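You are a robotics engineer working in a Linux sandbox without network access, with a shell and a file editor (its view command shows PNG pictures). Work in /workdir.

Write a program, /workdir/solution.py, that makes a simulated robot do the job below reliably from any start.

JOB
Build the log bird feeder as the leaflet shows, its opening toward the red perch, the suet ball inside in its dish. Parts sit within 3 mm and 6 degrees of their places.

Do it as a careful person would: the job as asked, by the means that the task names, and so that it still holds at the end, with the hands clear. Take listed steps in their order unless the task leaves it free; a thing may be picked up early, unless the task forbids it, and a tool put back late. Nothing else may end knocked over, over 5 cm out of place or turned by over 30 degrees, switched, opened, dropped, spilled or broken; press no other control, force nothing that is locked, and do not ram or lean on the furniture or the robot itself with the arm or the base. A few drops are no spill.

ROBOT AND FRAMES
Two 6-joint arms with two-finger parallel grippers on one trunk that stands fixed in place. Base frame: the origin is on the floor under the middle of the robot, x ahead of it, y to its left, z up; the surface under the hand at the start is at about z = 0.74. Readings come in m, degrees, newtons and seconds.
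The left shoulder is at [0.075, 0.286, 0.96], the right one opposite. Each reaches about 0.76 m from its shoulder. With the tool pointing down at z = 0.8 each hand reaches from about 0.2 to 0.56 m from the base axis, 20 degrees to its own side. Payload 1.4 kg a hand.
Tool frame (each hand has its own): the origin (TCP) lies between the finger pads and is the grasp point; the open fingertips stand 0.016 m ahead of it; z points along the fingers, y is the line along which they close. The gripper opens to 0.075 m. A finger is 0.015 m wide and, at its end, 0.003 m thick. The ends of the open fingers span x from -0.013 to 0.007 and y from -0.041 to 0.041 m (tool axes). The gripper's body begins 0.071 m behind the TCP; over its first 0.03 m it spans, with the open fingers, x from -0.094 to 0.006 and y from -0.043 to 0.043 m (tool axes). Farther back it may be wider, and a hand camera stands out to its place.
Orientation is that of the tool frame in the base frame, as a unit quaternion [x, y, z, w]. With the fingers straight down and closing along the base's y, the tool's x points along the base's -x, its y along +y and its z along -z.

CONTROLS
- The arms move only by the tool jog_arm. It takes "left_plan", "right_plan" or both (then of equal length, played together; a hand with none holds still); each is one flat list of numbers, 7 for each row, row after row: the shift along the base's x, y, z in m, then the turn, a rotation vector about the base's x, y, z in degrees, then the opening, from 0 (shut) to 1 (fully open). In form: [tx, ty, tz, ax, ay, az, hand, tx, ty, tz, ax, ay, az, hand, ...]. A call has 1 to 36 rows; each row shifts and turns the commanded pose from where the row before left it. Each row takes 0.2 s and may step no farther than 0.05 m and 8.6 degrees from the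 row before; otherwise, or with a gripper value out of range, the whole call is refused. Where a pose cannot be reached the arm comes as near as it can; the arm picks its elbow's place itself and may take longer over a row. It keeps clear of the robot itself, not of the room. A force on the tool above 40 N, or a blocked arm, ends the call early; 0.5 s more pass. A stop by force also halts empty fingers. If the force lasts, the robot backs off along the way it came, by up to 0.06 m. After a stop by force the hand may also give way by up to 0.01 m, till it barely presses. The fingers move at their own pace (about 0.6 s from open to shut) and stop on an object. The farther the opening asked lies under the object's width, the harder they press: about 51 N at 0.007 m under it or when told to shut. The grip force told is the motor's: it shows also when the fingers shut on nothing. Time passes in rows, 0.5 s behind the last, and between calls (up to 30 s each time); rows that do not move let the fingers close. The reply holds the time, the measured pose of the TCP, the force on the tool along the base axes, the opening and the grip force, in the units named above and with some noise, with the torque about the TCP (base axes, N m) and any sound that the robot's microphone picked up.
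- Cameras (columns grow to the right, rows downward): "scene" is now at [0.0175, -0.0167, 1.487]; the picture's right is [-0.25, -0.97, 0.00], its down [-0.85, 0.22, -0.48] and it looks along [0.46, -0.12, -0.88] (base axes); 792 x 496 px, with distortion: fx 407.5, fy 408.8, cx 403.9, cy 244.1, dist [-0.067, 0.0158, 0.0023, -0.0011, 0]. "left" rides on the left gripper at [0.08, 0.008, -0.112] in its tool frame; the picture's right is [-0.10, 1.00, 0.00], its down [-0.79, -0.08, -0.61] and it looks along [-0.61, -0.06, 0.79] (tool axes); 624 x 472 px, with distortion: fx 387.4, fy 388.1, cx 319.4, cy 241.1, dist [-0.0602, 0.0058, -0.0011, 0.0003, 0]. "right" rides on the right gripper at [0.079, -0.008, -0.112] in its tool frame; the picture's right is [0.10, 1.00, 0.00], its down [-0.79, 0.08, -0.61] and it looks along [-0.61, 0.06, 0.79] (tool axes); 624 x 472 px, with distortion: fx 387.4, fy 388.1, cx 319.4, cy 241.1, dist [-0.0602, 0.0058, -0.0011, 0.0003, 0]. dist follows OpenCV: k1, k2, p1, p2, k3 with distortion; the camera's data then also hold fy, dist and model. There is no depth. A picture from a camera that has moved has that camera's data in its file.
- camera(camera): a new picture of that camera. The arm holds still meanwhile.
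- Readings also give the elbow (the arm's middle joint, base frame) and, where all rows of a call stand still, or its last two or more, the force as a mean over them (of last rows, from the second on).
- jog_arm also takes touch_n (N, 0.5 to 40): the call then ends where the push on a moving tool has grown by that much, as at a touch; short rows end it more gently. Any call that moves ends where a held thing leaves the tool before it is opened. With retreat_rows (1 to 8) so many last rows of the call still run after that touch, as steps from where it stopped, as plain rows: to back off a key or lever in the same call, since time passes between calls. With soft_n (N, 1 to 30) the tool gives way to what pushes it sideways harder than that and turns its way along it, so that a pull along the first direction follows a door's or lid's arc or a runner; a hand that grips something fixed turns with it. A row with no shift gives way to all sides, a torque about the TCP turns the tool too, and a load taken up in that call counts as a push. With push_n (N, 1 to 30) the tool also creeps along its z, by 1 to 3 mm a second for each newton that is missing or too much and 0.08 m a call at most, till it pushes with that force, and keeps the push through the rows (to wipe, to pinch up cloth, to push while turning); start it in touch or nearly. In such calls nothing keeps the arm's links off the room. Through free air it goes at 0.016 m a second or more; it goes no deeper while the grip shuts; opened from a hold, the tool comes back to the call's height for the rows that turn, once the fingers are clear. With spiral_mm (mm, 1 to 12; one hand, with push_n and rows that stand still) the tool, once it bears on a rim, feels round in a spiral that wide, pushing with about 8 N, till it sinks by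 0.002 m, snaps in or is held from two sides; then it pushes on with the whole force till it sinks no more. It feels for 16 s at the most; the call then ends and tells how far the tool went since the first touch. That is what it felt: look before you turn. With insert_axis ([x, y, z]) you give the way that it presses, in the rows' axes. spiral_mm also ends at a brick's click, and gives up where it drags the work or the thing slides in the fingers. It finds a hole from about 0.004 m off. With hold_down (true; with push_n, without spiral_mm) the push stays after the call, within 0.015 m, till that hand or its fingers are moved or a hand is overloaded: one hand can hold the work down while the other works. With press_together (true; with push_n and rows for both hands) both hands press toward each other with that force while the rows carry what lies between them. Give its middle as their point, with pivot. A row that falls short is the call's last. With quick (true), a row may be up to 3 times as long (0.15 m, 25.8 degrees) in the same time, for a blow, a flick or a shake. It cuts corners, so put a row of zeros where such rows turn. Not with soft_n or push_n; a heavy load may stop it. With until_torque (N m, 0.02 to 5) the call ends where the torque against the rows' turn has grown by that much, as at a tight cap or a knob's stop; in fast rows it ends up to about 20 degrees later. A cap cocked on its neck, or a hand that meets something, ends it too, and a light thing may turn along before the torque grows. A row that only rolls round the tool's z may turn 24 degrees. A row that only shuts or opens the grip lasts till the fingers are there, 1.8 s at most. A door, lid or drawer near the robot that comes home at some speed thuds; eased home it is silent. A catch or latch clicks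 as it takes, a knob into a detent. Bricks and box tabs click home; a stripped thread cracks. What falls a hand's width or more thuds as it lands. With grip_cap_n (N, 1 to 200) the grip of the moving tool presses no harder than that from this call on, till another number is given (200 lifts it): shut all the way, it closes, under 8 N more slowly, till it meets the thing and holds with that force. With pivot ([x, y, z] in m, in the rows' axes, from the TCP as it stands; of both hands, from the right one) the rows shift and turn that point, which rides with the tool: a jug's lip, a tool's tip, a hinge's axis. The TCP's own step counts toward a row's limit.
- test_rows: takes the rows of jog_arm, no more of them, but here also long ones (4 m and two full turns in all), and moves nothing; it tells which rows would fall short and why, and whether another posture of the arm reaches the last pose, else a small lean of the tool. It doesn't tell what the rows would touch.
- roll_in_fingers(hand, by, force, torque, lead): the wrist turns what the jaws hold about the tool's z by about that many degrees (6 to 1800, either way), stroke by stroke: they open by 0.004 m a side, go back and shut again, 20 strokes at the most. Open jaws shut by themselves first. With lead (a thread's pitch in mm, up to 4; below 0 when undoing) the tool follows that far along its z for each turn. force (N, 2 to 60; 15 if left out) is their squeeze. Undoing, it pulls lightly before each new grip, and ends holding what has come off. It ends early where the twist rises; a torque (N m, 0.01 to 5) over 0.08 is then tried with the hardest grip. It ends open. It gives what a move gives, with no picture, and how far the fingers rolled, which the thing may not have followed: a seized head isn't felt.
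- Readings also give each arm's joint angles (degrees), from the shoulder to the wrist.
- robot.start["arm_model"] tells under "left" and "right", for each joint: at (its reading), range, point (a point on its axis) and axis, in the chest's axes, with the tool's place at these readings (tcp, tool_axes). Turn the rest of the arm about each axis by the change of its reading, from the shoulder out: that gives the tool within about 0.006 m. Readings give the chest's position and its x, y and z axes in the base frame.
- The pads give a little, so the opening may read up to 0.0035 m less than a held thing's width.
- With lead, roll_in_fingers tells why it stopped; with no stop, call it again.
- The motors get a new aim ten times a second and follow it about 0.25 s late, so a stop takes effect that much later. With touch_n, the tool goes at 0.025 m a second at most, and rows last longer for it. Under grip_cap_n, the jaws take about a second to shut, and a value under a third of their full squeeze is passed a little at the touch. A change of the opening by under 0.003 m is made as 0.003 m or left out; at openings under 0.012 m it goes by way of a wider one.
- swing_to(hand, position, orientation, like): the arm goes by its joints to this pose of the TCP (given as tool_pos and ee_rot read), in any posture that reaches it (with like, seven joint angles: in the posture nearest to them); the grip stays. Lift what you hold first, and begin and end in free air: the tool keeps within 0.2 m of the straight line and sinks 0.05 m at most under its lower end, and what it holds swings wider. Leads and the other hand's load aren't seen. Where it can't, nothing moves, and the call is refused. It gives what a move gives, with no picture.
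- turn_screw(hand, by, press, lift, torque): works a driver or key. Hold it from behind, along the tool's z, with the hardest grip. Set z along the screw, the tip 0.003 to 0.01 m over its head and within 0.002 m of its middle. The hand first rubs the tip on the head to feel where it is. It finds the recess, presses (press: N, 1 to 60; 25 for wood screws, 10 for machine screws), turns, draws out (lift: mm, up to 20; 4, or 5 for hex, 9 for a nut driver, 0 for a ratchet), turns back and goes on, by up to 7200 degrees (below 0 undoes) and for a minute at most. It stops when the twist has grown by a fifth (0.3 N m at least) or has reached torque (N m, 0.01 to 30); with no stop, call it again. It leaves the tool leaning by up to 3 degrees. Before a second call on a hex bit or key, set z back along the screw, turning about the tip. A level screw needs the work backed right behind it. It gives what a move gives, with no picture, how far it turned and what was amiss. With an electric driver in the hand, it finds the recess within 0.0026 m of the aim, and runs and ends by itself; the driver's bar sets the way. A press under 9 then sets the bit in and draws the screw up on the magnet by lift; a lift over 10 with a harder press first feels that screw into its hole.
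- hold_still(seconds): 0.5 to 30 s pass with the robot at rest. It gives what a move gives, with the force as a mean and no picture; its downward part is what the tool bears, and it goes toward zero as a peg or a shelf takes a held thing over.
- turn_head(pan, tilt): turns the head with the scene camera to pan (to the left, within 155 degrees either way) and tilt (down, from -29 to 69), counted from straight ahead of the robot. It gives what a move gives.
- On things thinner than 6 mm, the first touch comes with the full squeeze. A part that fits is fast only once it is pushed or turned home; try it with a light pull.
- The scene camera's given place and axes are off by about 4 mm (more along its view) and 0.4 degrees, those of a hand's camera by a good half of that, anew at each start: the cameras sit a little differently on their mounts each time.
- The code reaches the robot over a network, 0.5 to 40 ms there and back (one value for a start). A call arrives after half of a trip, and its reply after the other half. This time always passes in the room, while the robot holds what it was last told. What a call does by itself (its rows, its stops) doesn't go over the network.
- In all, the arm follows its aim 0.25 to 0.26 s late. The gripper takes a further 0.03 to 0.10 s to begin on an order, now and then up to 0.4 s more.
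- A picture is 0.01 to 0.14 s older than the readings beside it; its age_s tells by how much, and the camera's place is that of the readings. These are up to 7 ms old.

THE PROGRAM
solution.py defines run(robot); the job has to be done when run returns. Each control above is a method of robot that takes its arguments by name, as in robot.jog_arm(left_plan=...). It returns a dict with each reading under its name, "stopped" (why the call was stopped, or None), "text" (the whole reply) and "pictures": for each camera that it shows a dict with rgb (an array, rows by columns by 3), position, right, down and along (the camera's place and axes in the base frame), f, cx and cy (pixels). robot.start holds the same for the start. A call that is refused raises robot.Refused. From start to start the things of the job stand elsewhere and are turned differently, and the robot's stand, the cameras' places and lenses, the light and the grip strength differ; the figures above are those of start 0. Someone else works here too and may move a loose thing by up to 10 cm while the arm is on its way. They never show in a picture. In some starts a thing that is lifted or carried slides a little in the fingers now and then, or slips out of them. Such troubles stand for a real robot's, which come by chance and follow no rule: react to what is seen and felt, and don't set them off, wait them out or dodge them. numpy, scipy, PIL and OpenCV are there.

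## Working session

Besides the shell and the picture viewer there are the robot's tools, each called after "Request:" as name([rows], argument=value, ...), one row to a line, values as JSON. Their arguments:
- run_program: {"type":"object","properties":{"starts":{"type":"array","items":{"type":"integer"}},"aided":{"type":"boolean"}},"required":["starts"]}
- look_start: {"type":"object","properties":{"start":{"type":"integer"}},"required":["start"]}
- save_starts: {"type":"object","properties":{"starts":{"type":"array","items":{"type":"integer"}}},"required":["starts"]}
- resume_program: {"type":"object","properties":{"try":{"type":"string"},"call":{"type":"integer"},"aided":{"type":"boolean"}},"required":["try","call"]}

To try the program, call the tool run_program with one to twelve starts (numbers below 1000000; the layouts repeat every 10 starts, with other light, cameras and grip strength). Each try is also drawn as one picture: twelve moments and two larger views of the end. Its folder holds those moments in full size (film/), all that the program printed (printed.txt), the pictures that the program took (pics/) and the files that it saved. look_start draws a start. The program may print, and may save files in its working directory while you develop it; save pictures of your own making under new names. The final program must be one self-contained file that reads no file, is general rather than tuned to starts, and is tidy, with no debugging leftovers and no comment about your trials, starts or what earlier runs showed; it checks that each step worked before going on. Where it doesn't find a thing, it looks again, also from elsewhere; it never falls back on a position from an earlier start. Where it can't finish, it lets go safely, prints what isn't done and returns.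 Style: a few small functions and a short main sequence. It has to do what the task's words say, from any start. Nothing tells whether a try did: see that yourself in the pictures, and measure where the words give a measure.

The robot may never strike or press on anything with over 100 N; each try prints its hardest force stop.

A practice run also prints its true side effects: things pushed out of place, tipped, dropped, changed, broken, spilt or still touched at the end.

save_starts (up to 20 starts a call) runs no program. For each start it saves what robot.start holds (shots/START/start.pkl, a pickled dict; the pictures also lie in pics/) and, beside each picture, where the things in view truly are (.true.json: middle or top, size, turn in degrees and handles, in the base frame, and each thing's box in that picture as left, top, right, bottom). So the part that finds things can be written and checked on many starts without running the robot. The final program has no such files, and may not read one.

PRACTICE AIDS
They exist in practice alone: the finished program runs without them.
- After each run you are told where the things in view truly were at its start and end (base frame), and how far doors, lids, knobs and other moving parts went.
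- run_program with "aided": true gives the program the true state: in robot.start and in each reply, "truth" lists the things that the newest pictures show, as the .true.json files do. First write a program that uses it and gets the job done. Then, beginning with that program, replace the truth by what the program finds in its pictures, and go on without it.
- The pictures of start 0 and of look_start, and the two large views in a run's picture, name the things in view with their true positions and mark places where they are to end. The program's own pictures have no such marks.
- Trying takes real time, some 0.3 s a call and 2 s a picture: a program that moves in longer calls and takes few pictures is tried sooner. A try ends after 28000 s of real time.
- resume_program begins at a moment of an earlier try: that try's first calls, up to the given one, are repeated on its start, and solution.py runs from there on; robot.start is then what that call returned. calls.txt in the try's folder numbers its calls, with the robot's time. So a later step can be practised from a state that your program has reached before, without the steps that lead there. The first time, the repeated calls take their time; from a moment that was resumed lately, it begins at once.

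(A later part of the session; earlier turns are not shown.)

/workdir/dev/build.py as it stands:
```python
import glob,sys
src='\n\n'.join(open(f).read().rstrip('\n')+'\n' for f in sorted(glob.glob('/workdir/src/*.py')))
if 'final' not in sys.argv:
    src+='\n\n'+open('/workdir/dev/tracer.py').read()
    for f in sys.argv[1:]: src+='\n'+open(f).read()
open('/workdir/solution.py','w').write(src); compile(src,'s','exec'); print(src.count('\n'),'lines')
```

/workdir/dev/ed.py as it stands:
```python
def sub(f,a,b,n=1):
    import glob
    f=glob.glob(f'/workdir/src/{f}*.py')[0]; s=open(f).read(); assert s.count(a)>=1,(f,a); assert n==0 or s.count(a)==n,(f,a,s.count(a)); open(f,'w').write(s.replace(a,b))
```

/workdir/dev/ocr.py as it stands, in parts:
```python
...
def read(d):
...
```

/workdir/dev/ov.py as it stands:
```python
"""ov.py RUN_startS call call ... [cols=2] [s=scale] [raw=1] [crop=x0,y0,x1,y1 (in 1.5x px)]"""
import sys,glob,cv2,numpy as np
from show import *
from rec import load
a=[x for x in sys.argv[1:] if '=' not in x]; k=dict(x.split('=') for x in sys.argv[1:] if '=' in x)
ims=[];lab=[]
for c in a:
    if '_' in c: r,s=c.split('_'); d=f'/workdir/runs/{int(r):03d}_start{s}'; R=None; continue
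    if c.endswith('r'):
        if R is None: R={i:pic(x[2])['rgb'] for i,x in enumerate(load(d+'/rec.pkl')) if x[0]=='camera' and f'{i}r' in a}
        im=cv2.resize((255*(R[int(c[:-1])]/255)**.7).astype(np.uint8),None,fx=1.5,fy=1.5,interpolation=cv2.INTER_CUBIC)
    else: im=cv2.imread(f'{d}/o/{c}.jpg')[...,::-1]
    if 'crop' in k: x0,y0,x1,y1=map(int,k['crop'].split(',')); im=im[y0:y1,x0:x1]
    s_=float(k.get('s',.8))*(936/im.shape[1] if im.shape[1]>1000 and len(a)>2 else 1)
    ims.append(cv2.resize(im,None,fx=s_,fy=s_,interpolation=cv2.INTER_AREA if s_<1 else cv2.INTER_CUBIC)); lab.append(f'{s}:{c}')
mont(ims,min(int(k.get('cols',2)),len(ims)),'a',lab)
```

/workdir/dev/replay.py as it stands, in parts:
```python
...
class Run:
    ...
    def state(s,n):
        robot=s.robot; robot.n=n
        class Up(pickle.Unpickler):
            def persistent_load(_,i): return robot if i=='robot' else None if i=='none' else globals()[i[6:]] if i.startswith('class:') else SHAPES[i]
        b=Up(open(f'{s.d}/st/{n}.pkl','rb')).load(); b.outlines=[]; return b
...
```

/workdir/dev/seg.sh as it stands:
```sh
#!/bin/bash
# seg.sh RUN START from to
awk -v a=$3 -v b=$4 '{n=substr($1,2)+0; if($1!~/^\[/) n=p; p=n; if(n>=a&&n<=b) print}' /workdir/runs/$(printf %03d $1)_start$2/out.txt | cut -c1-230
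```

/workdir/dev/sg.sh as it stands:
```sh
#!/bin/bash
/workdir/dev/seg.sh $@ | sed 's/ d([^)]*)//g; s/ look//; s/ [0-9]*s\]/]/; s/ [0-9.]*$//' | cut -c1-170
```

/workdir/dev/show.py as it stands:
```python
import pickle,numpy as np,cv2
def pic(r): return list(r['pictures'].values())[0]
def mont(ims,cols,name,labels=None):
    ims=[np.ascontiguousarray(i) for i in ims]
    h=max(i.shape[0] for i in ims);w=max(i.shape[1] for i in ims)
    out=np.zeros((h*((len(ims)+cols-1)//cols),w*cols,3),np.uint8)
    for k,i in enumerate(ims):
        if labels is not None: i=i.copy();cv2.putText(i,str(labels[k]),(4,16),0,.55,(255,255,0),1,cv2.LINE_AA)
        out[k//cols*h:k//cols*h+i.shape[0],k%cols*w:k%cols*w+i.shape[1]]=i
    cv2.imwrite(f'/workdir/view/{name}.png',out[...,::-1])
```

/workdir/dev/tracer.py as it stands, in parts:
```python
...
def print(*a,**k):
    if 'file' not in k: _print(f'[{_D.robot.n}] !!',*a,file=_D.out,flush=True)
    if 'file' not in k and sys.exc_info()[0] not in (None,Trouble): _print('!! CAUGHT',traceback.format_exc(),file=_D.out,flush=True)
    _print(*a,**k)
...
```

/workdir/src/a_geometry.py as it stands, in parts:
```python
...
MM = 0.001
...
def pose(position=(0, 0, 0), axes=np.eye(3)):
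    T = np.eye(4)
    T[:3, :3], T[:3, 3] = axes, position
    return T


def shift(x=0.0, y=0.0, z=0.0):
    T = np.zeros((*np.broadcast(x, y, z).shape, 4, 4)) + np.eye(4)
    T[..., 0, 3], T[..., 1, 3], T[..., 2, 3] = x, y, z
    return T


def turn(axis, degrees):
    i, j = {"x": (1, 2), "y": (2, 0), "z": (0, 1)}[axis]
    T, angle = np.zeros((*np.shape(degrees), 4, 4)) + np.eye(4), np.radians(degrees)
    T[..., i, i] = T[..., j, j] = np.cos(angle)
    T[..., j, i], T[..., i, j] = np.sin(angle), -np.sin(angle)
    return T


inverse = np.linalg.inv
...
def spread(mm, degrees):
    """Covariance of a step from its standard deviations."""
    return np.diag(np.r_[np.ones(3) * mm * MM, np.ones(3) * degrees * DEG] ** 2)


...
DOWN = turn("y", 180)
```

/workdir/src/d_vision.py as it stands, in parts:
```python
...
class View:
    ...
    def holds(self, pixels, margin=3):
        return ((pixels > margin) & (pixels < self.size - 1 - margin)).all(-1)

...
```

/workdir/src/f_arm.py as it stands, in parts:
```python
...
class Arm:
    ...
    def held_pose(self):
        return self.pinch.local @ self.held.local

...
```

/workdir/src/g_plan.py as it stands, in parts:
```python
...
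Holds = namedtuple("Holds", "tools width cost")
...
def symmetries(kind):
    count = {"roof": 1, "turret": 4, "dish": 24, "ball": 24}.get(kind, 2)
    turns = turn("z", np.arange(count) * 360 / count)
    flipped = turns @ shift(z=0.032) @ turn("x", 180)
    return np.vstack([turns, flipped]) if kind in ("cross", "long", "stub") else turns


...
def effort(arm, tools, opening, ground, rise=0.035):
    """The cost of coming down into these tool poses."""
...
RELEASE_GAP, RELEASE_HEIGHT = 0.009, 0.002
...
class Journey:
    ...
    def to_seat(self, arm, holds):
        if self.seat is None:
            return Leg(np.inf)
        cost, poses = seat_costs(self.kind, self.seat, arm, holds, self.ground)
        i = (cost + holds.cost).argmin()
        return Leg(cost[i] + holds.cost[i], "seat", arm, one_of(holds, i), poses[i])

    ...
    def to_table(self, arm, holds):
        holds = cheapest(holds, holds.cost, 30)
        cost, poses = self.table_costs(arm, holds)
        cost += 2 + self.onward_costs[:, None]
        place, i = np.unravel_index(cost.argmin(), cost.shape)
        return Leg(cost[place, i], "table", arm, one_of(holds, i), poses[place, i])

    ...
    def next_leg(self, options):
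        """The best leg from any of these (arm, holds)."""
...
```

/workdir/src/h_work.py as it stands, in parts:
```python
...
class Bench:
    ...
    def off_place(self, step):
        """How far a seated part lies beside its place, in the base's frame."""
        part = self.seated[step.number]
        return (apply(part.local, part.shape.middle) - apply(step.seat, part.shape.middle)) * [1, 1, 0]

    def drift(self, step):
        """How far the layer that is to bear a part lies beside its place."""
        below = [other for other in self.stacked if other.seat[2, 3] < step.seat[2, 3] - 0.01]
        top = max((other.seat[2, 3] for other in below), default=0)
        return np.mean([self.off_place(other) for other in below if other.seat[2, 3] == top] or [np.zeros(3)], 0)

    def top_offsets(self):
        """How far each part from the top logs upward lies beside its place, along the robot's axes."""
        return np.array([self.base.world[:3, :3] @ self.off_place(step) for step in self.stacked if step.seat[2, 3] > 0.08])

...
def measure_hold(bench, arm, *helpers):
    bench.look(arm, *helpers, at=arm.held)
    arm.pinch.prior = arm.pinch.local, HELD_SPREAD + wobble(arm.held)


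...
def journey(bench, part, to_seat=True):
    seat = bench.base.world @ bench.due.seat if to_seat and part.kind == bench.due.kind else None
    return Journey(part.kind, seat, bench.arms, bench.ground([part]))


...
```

View /workdir/view/a.png

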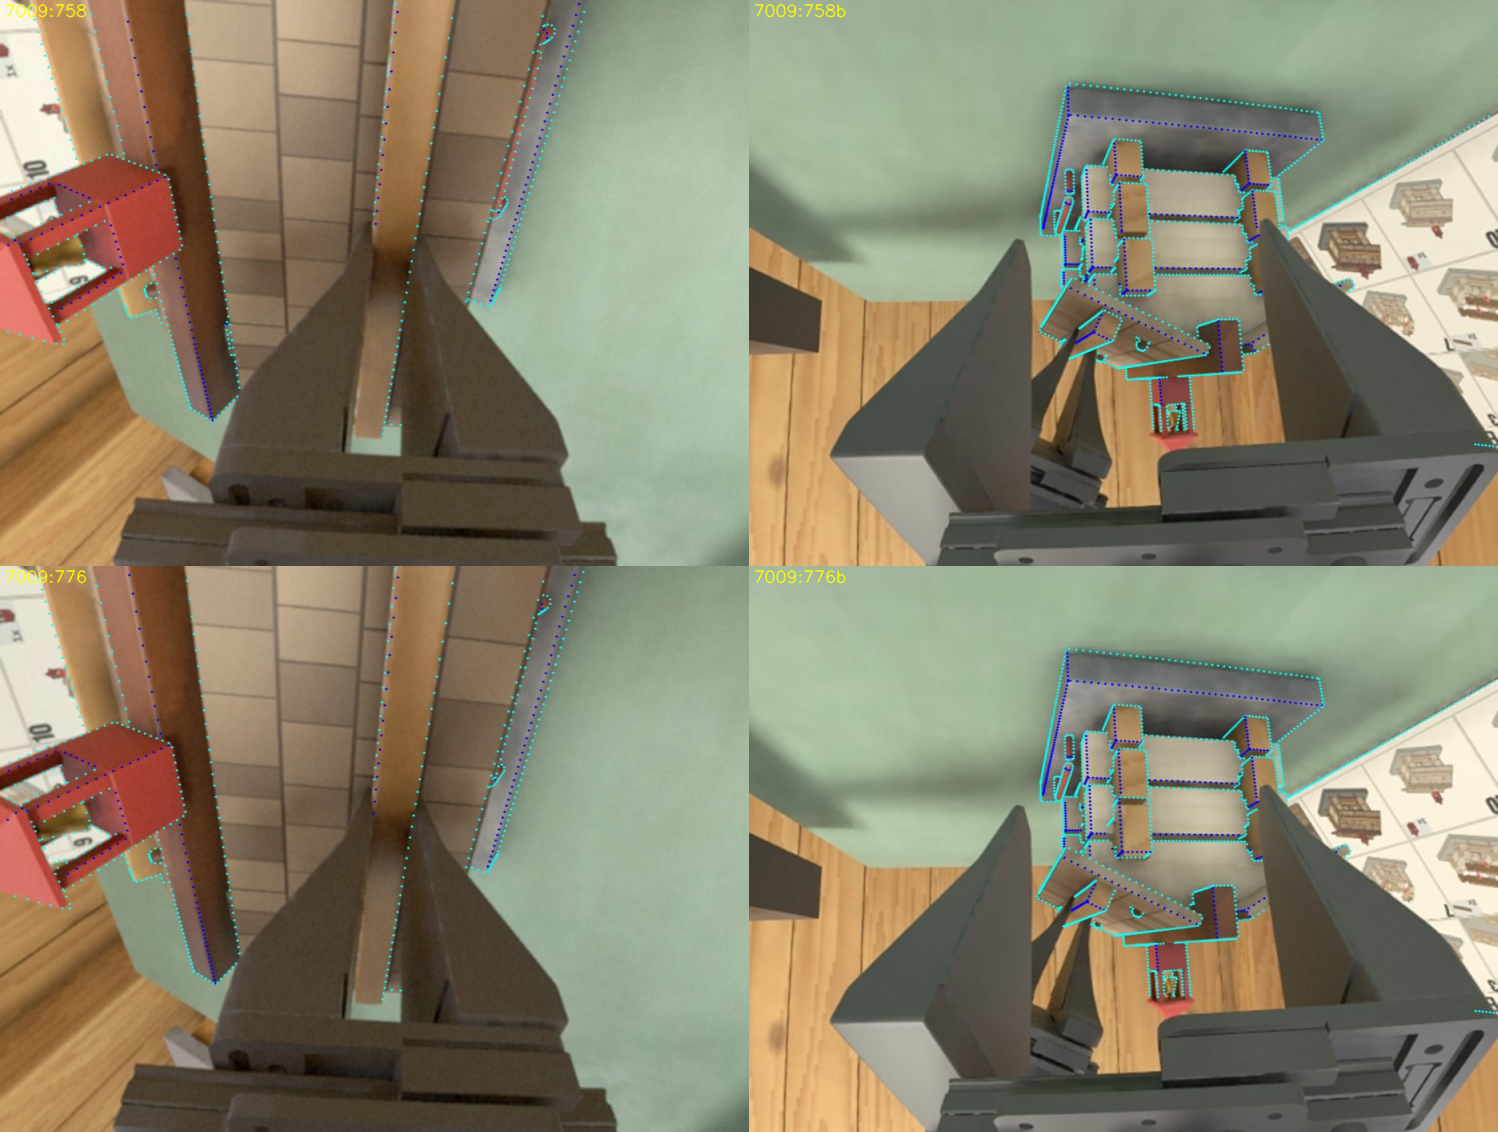

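```bash
cd /workdir/dev; export OMP_NUM_THREADS=1; cat > b_.py <<'E'
from ed import sub
sub('h','''        for part in (self.seated[step.number] for step in self.stacked):
            axes = block_diag(part.local[:3, :3], part.local[:3, :3])
            part.prior = part.prior[0], spread(0.15, [0.6, 0.2, 0.6]) + axes.T @ spread([2, 2, 0], 0) @ axes
''','''        for step in self.stacked:
            part, slack = self.seated[step.number], self.off_place(step) - self.drift(step)
            within_play, axes = pose(np.clip(slack, -0.0015, 0.0015) - slack), block_diag(part.local[:3, :3], part.local[:3, :3])
            part.local = within_play @ part.local
            part.prior = within_play @ part.prior[0], spread(0.15, [0.6, 0.2, 0.6]) + axes.T @ spread([2, 2, 0], 0) @ axes
''')
sub('h','''    @property
    def crooked(self):''','''    def lean(self):
        return np.median(self.top_offsets(), 0)

    @property
    def crooked(self):''')
sub('h','np.abs(self.top_offsets().mean(0)).max() > 0.001','np.abs(self.lean()).max() > 0.001')
sub('h','sides = np.sign(bench.top_offsets().mean(0))','sides = np.sign(bench.lean())')
sub('h','leaning = bench.top_offsets().mean(0) * sides','leaning = bench.lean() * sides')
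sub('g','''def seat_costs(kind, seat, arm, holds, ground):''','''def releases(kind):
    """The poses over a seat in which a part may be let go, and what each costs."""
    if kind == "ball":
        heights = np.array([7, 9, 11, 13, 16])
        return shift(z=heights * MM), (heights - 7) / 5
    leans = np.array([0, -2.5, 2.5, -5, 5, -8, 8] if kind in ("long", "ridge") else [0])
    return shift(z=RELEASE_HEIGHT + 0.007) @ turn("x", leans) @ shift(z=-0.007), np.abs(leans) / 2.5


def seat_costs(kind, seat, arm, holds, ground):''')
sub('g','''    leans = np.array([0, -2.5, 2.5, -5, 5, -8, 8] if kind in ("long", "ridge") else [0])
    seat = seat @ shift(z=0.007 if kind == "ball" else RELEASE_HEIGHT)
    poses = (seat @ shift(z=0.007) @ turn("x", leans)[:, None] @ shift(z=-0.007) @ symmetries(kind)).reshape(-1, 4, 4)
    tools = poses[:, None] @ holds.tools
    cost = 1.5 * effort(arm, tools, holds.width + RELEASE_GAP, ground, 0.025)
    cost += np.repeat(np.abs(leans) / 2.5, len(symmetries(kind)))[:, None]
''','''    poses, dislike = releases(kind)
    poses = (seat @ poses[:, None] @ symmetries(kind)).reshape(-1, 4, 4)
    tools = poses[:, None] @ holds.tools
    cost = 1.5 * effort(arm, tools, holds.width + RELEASE_GAP, ground, 0.025) + np.repeat(dislike, len(symmetries(kind)))[:, None]
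''')
E
python b_.py; python build.py; cat lib.py | head -20; cat > a_.py <<'E'
from replay import *
import re,sys
for name in sys.argv[1:]:
    r=Run(name); txt=open(r.d+'/out.txt').read()
    for m in re.finditer(r'\[(\d+) \d+s\] (DOWN|SEAT) ball',txt):
        n=int(m[1]); b=r.state(n-1); arm=b.holder; measure_hold(b,arm)
        hold=Holds(inverse(arm.held_pose())[None], np.array([arm.opening]), np.zeros(1)); plan=journey(b,arm.held,arm.good_hold)
        s,t=plan.to_seat(arm,hold),plan.to_table(arm,hold)
        print(name,m[2],arm.good_hold,'seat %.1f table %.1f'%(s.cost,t.cost), s.target is not None and round((s.target[2,3]-.766)*1e3),plan.next_leg([(arm,hold)]).action,flush=True); break
E
python a_.py 33_7000 33_7001 33_7002 33_7003 33_7004 33_7005 33_7006 33_7008 33_7009 33_7012 29_6000 29_6005 29_6006
```

```text
2169 lines
import sys,pickle,time,json,glob; sys.path.insert(0,'/workdir/dev')
for f in sorted(glob.glob('/workdir/src/*.py')): exec(compile(open(f).read(),f,'exec'))
from show import *
np.set_printoptions(precision=2,suppress=True,linewidth=190)
U=np.array([1e3,1e3,1e3,1/DEG,1/DEG,1/DEG])
KIND={'pale cross log':'cross','long log':'long','corner stub':'stub','pale gable':'gable','dark ridge beam':'ridge','shingle roof panel':'roof','red bell turret':'turret','green feed dish':'dish','suet ball':'ball'}
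def true_parts(s):
    T={}
    for c in ('scene','left','right'):
        for t in json.load(open(f'/workdir/shots/{s%10}/pics/000_{c}.true.json'))['things']: T[tuple(t['centre'])]=(KIND[t['name']],on_table(*t['centre'][:2],t['yaw']))
    return list(T.values())
def draw(o,s=2):
    v=o.view; im=cv2.resize((255*(v.rgb/255)**.7).astype(np.uint8),None,fx=s,fy=s,interpolation=cv2.INTER_CUBIC)
    at=v.project(o.placed()[0])
    for p,r in zip(at,o.rim): cv2.circle(im,tuple(np.round(((p+.5)*s-.5)*8).astype(int)),8 if s>1.2 else 3,(0,255,255) if r else (0,0,255),-1,cv2.LINE_AA,3)
    return im
def cam_pose(p): return pose(p['position'],Rotation.from_matrix(np.stack([p['right'],p['down'],p['along']],1)).as_matrix())
33_7000 DOWN True seat 1.9 table 2.7 13 seat
33_7001 DOWN True seat 2.5 table 2.8 11 seat
33_7002 SEAT True seat 2.1 table 3.3 7 seat
33_7003 DOWN True seat 2.7 table 2.8 13 seat
33_7004 DOWN True seat 4.0 table 3.0 16 seat
33_7005 SEAT True seat 2.3 table 2.8 11 seat
33_7006 DOWN True seat 1.6 table 2.6 11 seat
33_7008 DOWN True seat 2.8 table 2.8 13 seat
33_7009 DOWN True seat 2.4 table 2.7 11 seatbash:  9060 Killed                     python a_.py 33_7000 33_7001 33_7002 33_7003 33_7004 33_7005 33_7006 33_7008 33_7009 33_7012 29_6000 29_6005 29_6006
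```

```bash
cd /workdir; grep -n "dish\|ball" src/b_shapes.py; for d in runs/029_* runs/033_*; do grep -A30 "SEAT ball" $d/out.txt | grep -A1 CHECK | grep look | head -1 | sed 's/.*err/err/' | cut -c1-40; done
```

```text
161:    "dish": tube(GREEN, 24.1, 27.1, (0, 20), 0.8) + [(GREEN, circle(25.5, 0) + circle(25.5, 3), 0)],
162:    "ball": [(PALE, [c for a in np.arange(-84, 90, 14) * DEG
err(2.2 3.1 1.0 -0.0 0.0 0.0) F(0 -1 -2)
err(-0.3 0.9 -0.5 -0.0 0.0 -0.0) F(1 1 -
err(-0.3 -0.1 -1.0 -0.0 0.0 -0.1) F(-0 1
err(1.2 0.4 -0.3 0.0 0.0 -0.0) F(1 0 -2)
err(-1.5 0.2 0.1 0.1 0.0 0.0) F(-0 1 -1)
err(1.4 -0.5 -0.1 0.0 -0.0 0.0) F(1 -0 -
err(-0.3 -0.4 -0.1 0.0 -0.0 -0.0) F(2 0 
err(0.0 0.1 0.3 -0.0 0.0 0.0) F(0 0 -3) 
err(1.5 -2.5 -0.8 0.0 0.0 -0.1) F(0 1 -3
err(-1.3 -0.3 -0.6 0.0 0.0 0.0) F(-1 -1 
err(-0.3 1.7 -0.8 -0.1 0.1 0.1) F(1 1 -3
err(-0.3 -0.8 -0.4 -0.0 -0.1 0.1) F(1 0 
err(-0.6 1.4 -0.4 0.0 0.0 0.0) F(0 -1 -2
err(1.2 0.4 -0.6 -0.0 0.0 -0.0) F(0 -0 -
err(0.7 0.6 -0.3 -0.1 -0.0 0.0) F(-1 -0 
err(1.2 -0.2 -0.1 -0.0 0.0 -0.0) F(1 -1 
err(1.4 0.4 0.2 0.0 -0.0 0.0) F(0 0 -3) 
err(0.4 -0.6 -0.8 -0.0 0.0 -0.0) F(0 0 -
err(-1.7 -1.5 0.6 0.0 -0.1 0.0) F(-0 1 -
err(0.5 0.7 -0.5 0.0 0.0 0.0) F(0 -1 -2)
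err(0.7 -1.1 -0.1 0.0 0.1 0.0) F(0 0 -2)
err(1.2 -2.8 -0.5 0.1 0.1 -0.0) F(0 1 -1
err(-0.2 -1.1 -0.3 0.0 0.0 0.0) F(0 -1 -
```

```bash
cd /workdir; grep -n '!!' runs/033_start7012/out.txt runs/033_start7000/out.txt runs/033_start7001/out.txt runs/033_start7003/out.txt runs/033_start7007/out.txt | cut -c1-200
```

```text
runs/033_start7012/out.txt:270:[522] !! Trouble: the right arm cannot get there
runs/033_start7012/out.txt:291:[556] !! Trouble: the roof is not where it was
runs/033_start7012/out.txt:416:[784] !! Trouble: the ridge may have tipped
runs/033_start7012/out.txt:434:[809] !! Trouble: the right arm cannot get there
runs/033_start7000/out.txt:71:[134] !! Trouble: the right hand does not come to its place
runs/033_start7000/out.txt:164:[303] !! Trouble: the stub is not where it was
runs/033_start7000/out.txt:380:[718] !! Trouble: the turret is not where it was
runs/033_start7001/out.txt:158:[311] !! Trouble: the stub does not sit right
runs/033_start7001/out.txt:225:[432] !! Trouble: the long is not where it was
runs/033_start7001/out.txt:334:[630] !! Trouble: the roof has slipped out of the fingers
runs/033_start7003/out.txt:14:[31] !! Trouble: the dish is not where it was
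runs/033_start7003/out.txt:334:[625] !! Trouble: the roof has slipped out of the fingers
runs/033_start7007/out.txt:222:[423] !! Trouble: the gable has slipped out of the fingers
```

```bash
cd /workdir/dev; bash sg.sh 33 7012 505 530 | cut -c1-260; echo ...; bash sg.sh 33 7012 755 850 | cut -c1-260; echo; bash sg.sh 33 7000 105 140 | cut -c1-220
```

```text
[506]   lr sup.51/.44 part.77/86,.46/57 err(-0.8 -0.9 0.2 -0.2 0.1 0.3) F(-4 4 -1)
[510]   lr sup.54/.41 part.64/62,.52/61 err(-0.8 -0.6 0.1 0.1 0.1 0.2) F(3 -1 1)
[510] HOUSE c2(-0.5 -0.2) c3(-0.3 0.4) l4(0.0 0.7) s5(-0.3 0.1) s6(0.1 1.0) c7(0.6 0.7) c8(0.9 0.8) l9(1.0 0.4) l10(0.9 0.9) g11(0.6 0.4) g12(0.8 0.7)
[513]   seats 0:0.05/1 1:0.00/2 2:0.56/6 3:0.39/6 4:0.28/13 5:0.47/6 6:0.41/6 7:0.51/5 8:0.58/5 9:0.72/26 10:0.56/27 11:0.54/31 12:0.64/32
[513] survey True 19 gone [] new []
[513] === STEP 13 ridge
[513] PICK ridge right (536 -253 764) tilt29 lean-0 c1.2 at(-10 0 17) w14 o36 mis0 q(6 40 104 4 -1 -2)
[515]   r sup.59 part.70/97 err(-19.6 -0.7 -42.2 0.4 0.4 -0.2) F(-0 0 2)
[517]   r sup.47 part.47/116 err(1.3 -0.9 0.7 0.4 0.2 -0.1) F(0 -0 1)
[519]   shut 13.3 53.3 F(-0 0 1)
[521]   r sup.45 part.45/92 pinch(-0.4 0.2 -0.4 -0.2 -0.8 0.3) err(1.5 -0.2 1.0 0.2 1.0 -0.3) F(-1 1 -5)
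[521] SEAT ridge right (512 -15 903) tilt28 lean-0 q(30 52 46 63 24 56)
[522]   ROBOT jog_arm {'right hand out of reach, approached as far as the arm can': "row 14 (row 14: the arm can't take that pose from this posture; short by 0.013 m and 
[522] !! Trouble: the right arm cannot get there
[525]   seats 0:0.05/1 1:0.00/2 2:0.56/6 3:0.43/6 4:0.28/13 5:0.49/6 6:0.42/6 7:0.52/5 8:0.59/5 9:0.71/27 10:0.57/27 11:0.54/31 12:0.64/31
[525] survey True 19 gone [] new []
[525] === STEP 13 ridge
[525] SEAT ridge right (511 -15 903) tilt28 lean-3 q(30 48 53 57 22 56)
[529]   rl sup.56/.61 part.38/86,.65/71 pinch(1.6 0.1 -1.9 -0.4 0.4 0.1) err(-3.1 1.8 46.2 0.9 0.9 0.9) F(-6 -3 -3)
...
[756]   lr sup.55/.27 part.70/114,.34/74 pinch(0.1 -0.1 -1.2 0.2 0.1 0.1) err(0.4 0.1 1.1 -0.2 0.3 -0.1) F(2 -5 2)
[756]   LEAN (1.0 -3.1) hand (441.1 0.7 889.7) l9(2.5 -3.2) l10(0.9 4.5) g11(1.5 -2.1) g12(0.8 1.9) r13(1.2 4.4) r14(1.5 0.6) t16(1.7 3.5)
[759]   lr sup.55/.26 part.71/115,.34/73 pinch(0.0 -0.1 -1.2 0.3 0.1 0.1) err(0.5 0.1 1.0 -0.3 0.3 -0.1) F(3 -7 2)
[759]   LEAN (0.9 -3.4) hand (441.0 0.9 889.6) l9(2.3 -3.2) l10(0.8 4.9) g11(1.2 -5.0) g12(0.6 2.0) r13(1.1 4.4) r14(1.5 0.8) t16(1.6 3.6)
[762]   lr sup.57/.26 part.75/114,.34/71 pinch(0.2 -0.1 -1.2 0.3 0.1 0.1) err(0.4 0.0 1.1 -0.3 0.3 -0.1) F(0 -2 1)
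[762]   LEAN (1.1 -3.0) hand (440.9 1.2 889.9) l9(2.2 -3.3) l10(0.9 5.5) g11(2.5 -4.9) g12(0.7 2.6) r13(1.1 4.9) r14(1.4 1.2) t16(1.7 4.1)
[765]   lr sup.55/.26 part.71/116,.34/72 pinch(0.2 -0.1 -1.3 0.3 0.4 0.2) err(0.4 0.0 1.1 -0.3 0.0 -0.2) F(-5 1 3)
[765]   LEAN (1.3 -2.9) hand (441.1 1.4 889.2) l9(2.0 -3.4) l10(0.9 5.6) g11(4.0 -4.9) g12(0.7 2.7) r13(1.1 5.3) r14(1.6 1.6) t16(1.5 4.4)
[768]   lr sup.54/.27 part.70/117,.35/74 pinch(0.1 -0.1 -1.2 0.4 0.8 0.3) err(0.6 0.0 1.1 -0.4 -0.4 -0.3) F(-5 -1 2)
[768]   LEAN (1.6 -2.6) hand (441.6 1.7 888.9) l9(2.1 -3.3) l10(1.2 5.6) g11(4.5 -4.6) g12(1.0 2.7) r13(1.5 5.6) r14(1.9 2.1) t16(2.0 4.9)
[771]   lr sup.54/.27 part.70/117,.35/74 pinch(0.2 -0.1 -1.2 0.4 0.8 0.3) err(0.5 0.0 1.1 -0.4 -0.4 -0.3) F(-4 -1 3)
[771]   LEAN (1.9 -2.5) hand (441.8 1.6 889.0) l9(2.2 -3.2) l10(1.6 6.3) g11(4.8 -4.6) g12(1.3 2.8) r13(1.8 5.6) r14(2.1 2.3) t16(2.3 4.8)
[776]   CHECK
[778]   REFIT roof (-3.0 -0.1 0.8 -0.2 -0.6 0.0)
[778]   lr sup.57/.28 part.68/147,.36/81 err(-3.8 1.3 -0.6 0.4 -0.4 -0.7) F(3 -4 -0)
[781]   lr sup.53/.28 part.56/230,.34/81 err(-2.7 1.7 -1.3 -0.0 -0.6 -0.8) F(5 -3 0)
[784]   lr sup.49/.28 part.59/284,.35/82 err(-3.6 1.4 -0.9 0.3 -0.3 -0.7) F(-3 4 -2)
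[784] !! Trouble: the ridge may have tipped
[791]   seats 0:0.00/1 1:0.02/1 2:0.53/6 3:0.39/6 4:0.01/13 5:0.11/6 6:0.02/6 7:0.14/6 8:0.17/5 9:0.02/9 10:0.06/31 11:0.02/25 12:0.12/26 14:0.32/64 16:0.61/26
[791] survey False 17 gone [] new []
[793]   seats 0:0.01/1 1:0.00/1 2:0.33/6 3:0.49/6 4:0.03/13 5:0.10/6 6:0.01/6 7:0.02/6 8:0.13/5 9:0.03/9 10:0.08/31 11:0.02/27 12:0.13/24 14:0.32/67 16:0.65/26
[793] survey False 17 gone [] new []
[795]   seats 0:0.00/1 1:0.00/1 2:0.70/6 3:0.43/6 4:0.00/12 5:0.09/6 6:0.01/6 7:0.12/6 8:0.18/5 9:0.02/9 10:0.07/32 11:0.03/24 12:0.12/26 14:0.30/67 16:0.68/25
[795] survey False 17 gone [] new []
[798]   l sup.29 part.00/0 err(464.7 377.8 638.5 0.2 -40.7 -81.0) F(-6 3 -3)
[800]   l sup.20 part.00/0 err(464.7 377.8 638.5 0.2 -40.7 -81.0) F(-7 5 -2)
[801]   LOCATE ridge ('(513 3 900)', 'up', '(-0.0 -0.0 1.0)', 'propped') 3s
[803]   r sup.32 part.00/0 err(464.7 377.8 638.5 0.2 -40.7 -81.0) F(-6 -4 -3)
[805]   r sup.07 part.00/0 err(464.7 377.8 638.5 0.2 -40.7 -81.0) F(1 0 -2)
[806]   LOCATE roof ('(460 3 883)', 'up', '(-0.0 0.4 0.9)', 'propped') 4s
[807]   seats 0:0.00/0 1:0.00/0 2:0.43/6 3:0.40/6 4:0.00/0 5:0.15/2 6:0.06/2 7:0.13/2 8:0.36/2 9:0.00/0 10:0.00/0 11:0.03/4 12:0.80/4 14:0.40/40 16:0.62/26
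[807] survey True 19 gone [] new []
[807] === STEP 13 ridge
[807] PICK ridge right (513 -25 915) tilt26 lean-1 c6.3 at(24 -0 27) w14 o43 mis8 q(20 50 55 66 25 -106)
[809]   ROBOT jog_arm {'right hand out of reach, approached as far as the arm can': 'row 8 (row 8: joint 4 at its end (1 is at the shoulder); short by 0.009 m and 2.0 deg
[809] !! Trouble: the right arm cannot get there
[813]   seats 0:0.00/0 1:0.00/0 2:0.48/6 3:0.40/6 4:0.00/0 5:0.16/2 6:0.05/2 7:0.10/2 8:0.37/2 9:0.00/0 10:0.00/0 11:0.04/2 12:0.75/3 14:0.39/40 16:0.63/26
[813] survey True 19 gone [] new []
[813] === STEP 13 ridge
[813] PICK ridge right (510 -96 917) tilt26 lean-1 c6.4 at(95 0 27) w14 o39 mis0 q(12 39 74 58 26 -106)
[815]   r sup.61 part.71/61 err(11.5 -17.4 -32.6 5.7 -1.2 3.2) F(6 1 0)
[817]   r sup.66 part.68/64 err(20.1 -1.3 -38.8 0.2 -0.2 -0.1) F(8 2 1)
[819]   r sup.62 part.72/63 err(1.6 0.7 -3.8 -0.1 -0.7 0.1) F(-0 0 1)
[821]   shut 13.3 53.8 F(-3 0 -0)
[823]   r sup.69 part.76/59 pinch(-1.2 -0.2 -0.8 0.0 -0.3 -0.3) err(2.8 0.2 -3.1 -0.0 -0.4 0.3) F(0 0 -3)
[823] SEAT ridge right (512 -99 918) tilt26 lean-0 q(12 38 75 57 25 -105)
[827]   rl sup.67/.53 part.74/59,.66/83 pinch(-1.0 -0.2 -0.9 -0.0 -1.6 -0.2) err(0.7 3.8 46.5 0.7 -0.9 -0.4) F(-6 -1 -2)
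[830]   rl sup.62/.52 part.74/59,.67/74 pinch(-0.6 -0.2 -1.3 -0.0 -1.6 -0.2) err(3.0 1.3 14.1 -0.1 -0.7 -0.2) F(0 0 1)
[833]   rl sup.64/.51 part.69/59,.60/73 pinch(-0.6 -0.2 -1.4 -0.1 -1.5 -0.1) err(1.5 3.6 19.4 0.2 -0.3 0.1) F(-1 1 2)
[836]   rl sup.65/.52 part.70/59,.65/71 pinch(-0.7 -0.2 -1.2 -0.1 -1.5 -0.1) err(0.9 3.0 16.3 0.2 -0.1 -0.4) F(0 0 1)
[839]   rl sup.62/.54 part.70/59,.69/51 pinch(-0.9 -0.3 -1.0 0.0 -1.5 -0.1) err(-2.3 2.7 3.4 0.1 0.9 0.1) F(-3 -0 1)
[843]   rl sup.62/.51 part.72/59,.65/71 pinch(-1.0 -0.2 -0.9 -0.0 -1.6 -0.1) err(0.2 1.9 17.2 -0.3 0.1 -0.1) F(1 0 1)
[846]   rl sup.62/.53 part.69/59,.69/49 pinch(-0.9 -0.3 -1.0 0.0 -1.7 -0.1) err(-1.4 3.0 4.0 0.3 0.6 0.4) F(1 1 1)
[850]   rl sup.63/.53 part.68/59,.63/73 pinch(-0.6 -0.2 -1.4 -0.0 -1.6 -0.2) err(-1.0 4.6 20.3 0.6 0.0 0.2) F(-0 1 1)

[107]   rl sup.50/.64 part.09/50,.33/15 pinch(-2.6 -0.3 1.0 -0.1 -0.2 0.1) err(2.7 0.2 49.4 1.3 -0.7 -0.6) F(0 -0 0)
[110]   rl sup.49/.65 part.07/50,.31/15 pinch(-2.8 -0.2 1.5 -0.1 -0.1 0.1) err(-0.2 -3.3 19.8 0.2 0.8 -0.1) F(1 0 2)
[113]   rl sup.47/.66 part.09/50,.31/15 pinch(-2.5 -0.3 1.8 -0.1 -0.1 0.1) err(-1.3 0.3 23.2 -0.0 -0.1 -0.2) F(-7 -2 -1)
[116]   rl sup.47/.64 part.09/50,.18/14 pinch(-2.4 -0.3 1.0 -0.1 -0.2 0.1) err(-0.5 0.9 0.8 0.3 -0.1 0.6) F(-2 -1 1)
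[118]   CHECK
[120]   rl sup.55/.65 part.37/43,.34/14 err(-0.6 1.4 -0.4 0.0 0.0 0.0) F(0 -1 -2)
[123]   seats 0:0.07/11 1:0.47/10
[123] survey True 19 gone [] new []
[123] === STEP 2 cross
[123] PICK cross right (621 -213 769) tilt21 lean-0 c2.3 at(-32 0 22) w18 o35 mis0 q(19 75 37 59 -21 106)
[126]   REFIT cross (4.3 0.0 -0.0 -0.0 0.0 0.0)
[126]   r sup.51 part.74/75 err(5.9 9.3 -40.9 0.6 -0.7 -1.7) F(7 3 -1)
[128]   r sup.52 part.79/63 err(7.1 14.7 -34.3 -0.9 -0.1 -0.2) F(6 2 -2)
[130]   r sup.55 part.85/83 err(15.4 8.1 -47.9 1.2 0.3 0.1) F(-2 -0 2)
[132]   r sup.56 part.78/84 err(14.2 10.1 -38.1 0.5 0.1 0.6) F(-4 -1 1)
[134]   r sup.55 part.81/69 err(15.0 15.0 -40.6 -0.6 -0.0 -0.3) F(-2 0 2)
[134] !! Trouble: the right hand does not come to its place
[138]   seats 0:0.04/13 1:0.55/10
[138] survey True 19 gone [] new []
[138] === STEP 2 cross
[138] PICK cross left (468 219 765) tilt42 lean0 c0.8 at(-25 -0 18) w18 o37 mis0 q(-14 31 130 -24 9 14)
[140]   l sup.65 part.80/86 err(-28.7 -3.0 -30.9 -0.7 0.3 -0.1) F(0 0 2)
```

```bash
cd /workdir/dev; export OMP_NUM_THREADS=1; bash sg.sh 33 7012 700 755 | cut -c1-260; python ov.py 33_7012 726 726b 756 756b cols=2 s=0.8
```

```text
[702]   lr sup.53/.48 part.64/115,.67/21 pinch(1.1 -0.3 -1.7 0.5 1.2 -0.2) err(1.6 -0.3 0.7 -0.5 -0.0 0.1) F(7 -5 1)
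[704]   CHECK
[706]   lr sup.54/.50 part.70/102,.66/52 err(1.4 -0.3 -0.1 0.1 0.1 0.2) F(-5 5 -3)
[710]   lr sup.51/.32 part.44/40,.32/70 err(1.0 -0.5 0.1 0.2 0.0 -0.0) F(4 -1 -0)
[710] HOUSE c2(0.7 0.5) c3(-0.5 0.6) l4(0.5 0.9) s5(1.4 1.1) s6(-0.1 1.4) c7(1.8 1.5) c8(-2.4 2.6) l9(0.5 0.3) l10(0.8 1.3) g11(0.8 0.1) g12(-0.5 0.6) r13(-5.4 0.5) r14(0
[713]   seats 0:0.00/0 1:0.00/0 2:0.45/6 3:0.41/5 4:0.00/0 5:0.13/2 6:0.07/2 7:0.24/2 8:0.40/2 9:0.00/0 10:0.00/0 11:0.63/4 12:0.24/5 13:0.35/28 14:0.52/44 15:0.73/91 16:
[713] survey True 19 gone [] new []
[713] SKEW toward (0.4 4.5 0.0)
[713] === STRAIGHTEN (-0.7 -4.1) left (440 -5 891) tilt27 lean26 at (4 -13 18) q (-51 34 85 37 18 -45)
[718]   lr sup.56/.26 part.73/143,.35/83 err(-1.8 1.2 -32.5 1.1 -0.1 -0.7) F(-1 -0 2)
[721]   lr sup.56/.25 part.74/140,.35/83 err(-1.9 0.5 -18.4 -0.1 -0.4 0.1) F(-1 -1 1)
[724]   shut 11.0 53.8 F(2 -5 4)
[726]   lr sup.58/.27 part.75/114,.36/76 pinch(0.2 -0.1 -1.1 0.1 -0.2 -0.1) err(0.3 0.1 1.0 -0.1 0.6 0.1) F(2 -5 4)
[726]   LEAN (0.2 -4.5) hand (439.8 -4.7 888.9) l9(2.9 -1.6) l10(0.3 1.6) g11(0.8 0.1) g12(-0.1 -0.7) r13(-0.5 1.2) r14(0.5 -1.5) t16(0.0 0.7)
[729]   lr sup.57/.27 part.74/114,.35/76 pinch(0.3 -0.1 -1.1 0.1 -0.1 -0.1) err(0.2 0.0 1.0 -0.1 0.5 0.1) F(-0 -1 1)
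[729]   LEAN (0.6 -4.6) hand (440.3 -4.7 889.1) l9(3.3 -1.9) l10(0.6 1.8) g11(1.0 0.0) g12(0.4 -1.1) r13(0.4 1.4) r14(0.8 -1.4) t16(0.8 0.6)
[732]   lr sup.56/.27 part.72/112,.36/75 pinch(0.1 -0.1 -1.2 0.2 -0.1 -0.0) err(0.4 0.1 1.1 -0.2 0.5 0.0) F(4 -5 -1)
[732]   LEAN (1.0 -4.5) hand (440.1 -4.0 889.6) l9(3.2 -2.1) l10(0.7 2.2) g11(1.2 -0.0) g12(0.6 -0.4) r13(0.5 2.0) r14(2.2 -2.6) t16(1.0 0.9)
[735]   lr sup.56/.27 part.74/114,.37/75 pinch(0.2 -0.1 -1.1 0.1 -0.1 -0.1) err(0.3 0.0 1.0 -0.1 0.5 0.1) F(4 -5 -1)
[735]   LEAN (0.9 -4.6) hand (439.5 -2.7 890.5) l9(3.1 -2.4) l10(0.8 2.5) g11(1.3 -0.0) g12(0.4 -0.8) r13(0.4 1.8) r14(2.2 -2.8) t16(1.0 0.9)
[738]   lr sup.57/.28 part.72/112,.37/74 pinch(0.1 -0.1 -1.2 0.2 -0.2 -0.0) err(0.5 0.0 1.1 -0.2 0.6 0.0) F(4 -5 0)
[738]   LEAN (0.0 -4.1) hand (438.8 -1.3 890.6) l9(3.0 -2.4) l10(0.4 2.7) g11(0.7 -1.0) g12(-0.6 0.1) r13(-0.4 2.7) r14(0.0 -1.0) t16(0.1 1.8)
[741]   lr sup.57/.28 part.73/112,.37/74 pinch(0.2 -0.1 -1.2 0.3 -0.2 0.0) err(0.3 0.0 1.1 -0.3 0.6 -0.0) F(-3 -0 -1)
[741]   LEAN (-0.1 -4.0) hand (439.2 -0.7 890.5) l9(3.0 -2.4) l10(0.2 3.0) g11(0.3 -2.3) g12(-1.0 0.4) r13(-0.4 3.3) r14(-0.3 -0.7) t16(0.1 2.2)
[744]   lr sup.56/.27 part.72/111,.35/74 pinch(-0.1 -0.1 -1.3 0.2 -0.2 0.0) err(0.6 0.0 1.2 -0.2 0.6 -0.0) F(-4 4 -2)
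[744]   LEAN (0.5 -3.6) hand (441.1 -0.5 892.0) l9(2.8 -2.4) l10(0.1 3.0) g11(0.8 -1.2) g12(0.3 0.8) r13(0.6 3.6) r14(1.1 -0.3) t16(1.1 2.3)
[747]   lr sup.57/.27 part.75/113,.36/74 pinch(0.1 -0.1 -1.2 0.1 -0.2 -0.1) err(0.4 0.1 1.1 -0.1 0.6 0.1) F(-1 -1 2)
[747]   LEAN (0.6 -3.3) hand (441.0 -0.1 889.9) l9(2.7 -2.6) l10(0.2 3.2) g11(0.9 -0.2) g12(0.3 1.0) r13(0.3 3.7) r14(1.7 0.0) t16(0.8 2.9)
[750]   lr sup.56/.28 part.70/114,.36/75 pinch(0.2 -0.1 -1.2 0.2 0.1 0.1) err(0.3 0.1 1.1 -0.2 0.3 -0.1) F(-0 -4 7)
[750]   LEAN (0.7 -3.4) hand (441.4 -0.4 889.2) l9(2.8 -2.7) l10(0.3 3.5) g11(1.2 -0.2) g12(0.6 0.8) r13(0.6 3.7) r14(1.4 -0.0) t16(0.9 2.6)
[753]   lr sup.55/.27 part.70/114,.36/74 pinch(0.1 -0.1 -1.3 0.3 0.1 0.1) err(0.4 0.1 1.2 -0.3 0.3 -0.1) F(2 -5 2)
[753]   LEAN (1.1 -3.1) hand (441.3 0.1 889.5) l9(2.7 -2.9) l10(0.8 4.0) g11(1.8 0.0) g12(1.0 1.5) r13(1.2 4.0) r14(1.5 0.3) t16(1.7 2.9)
```

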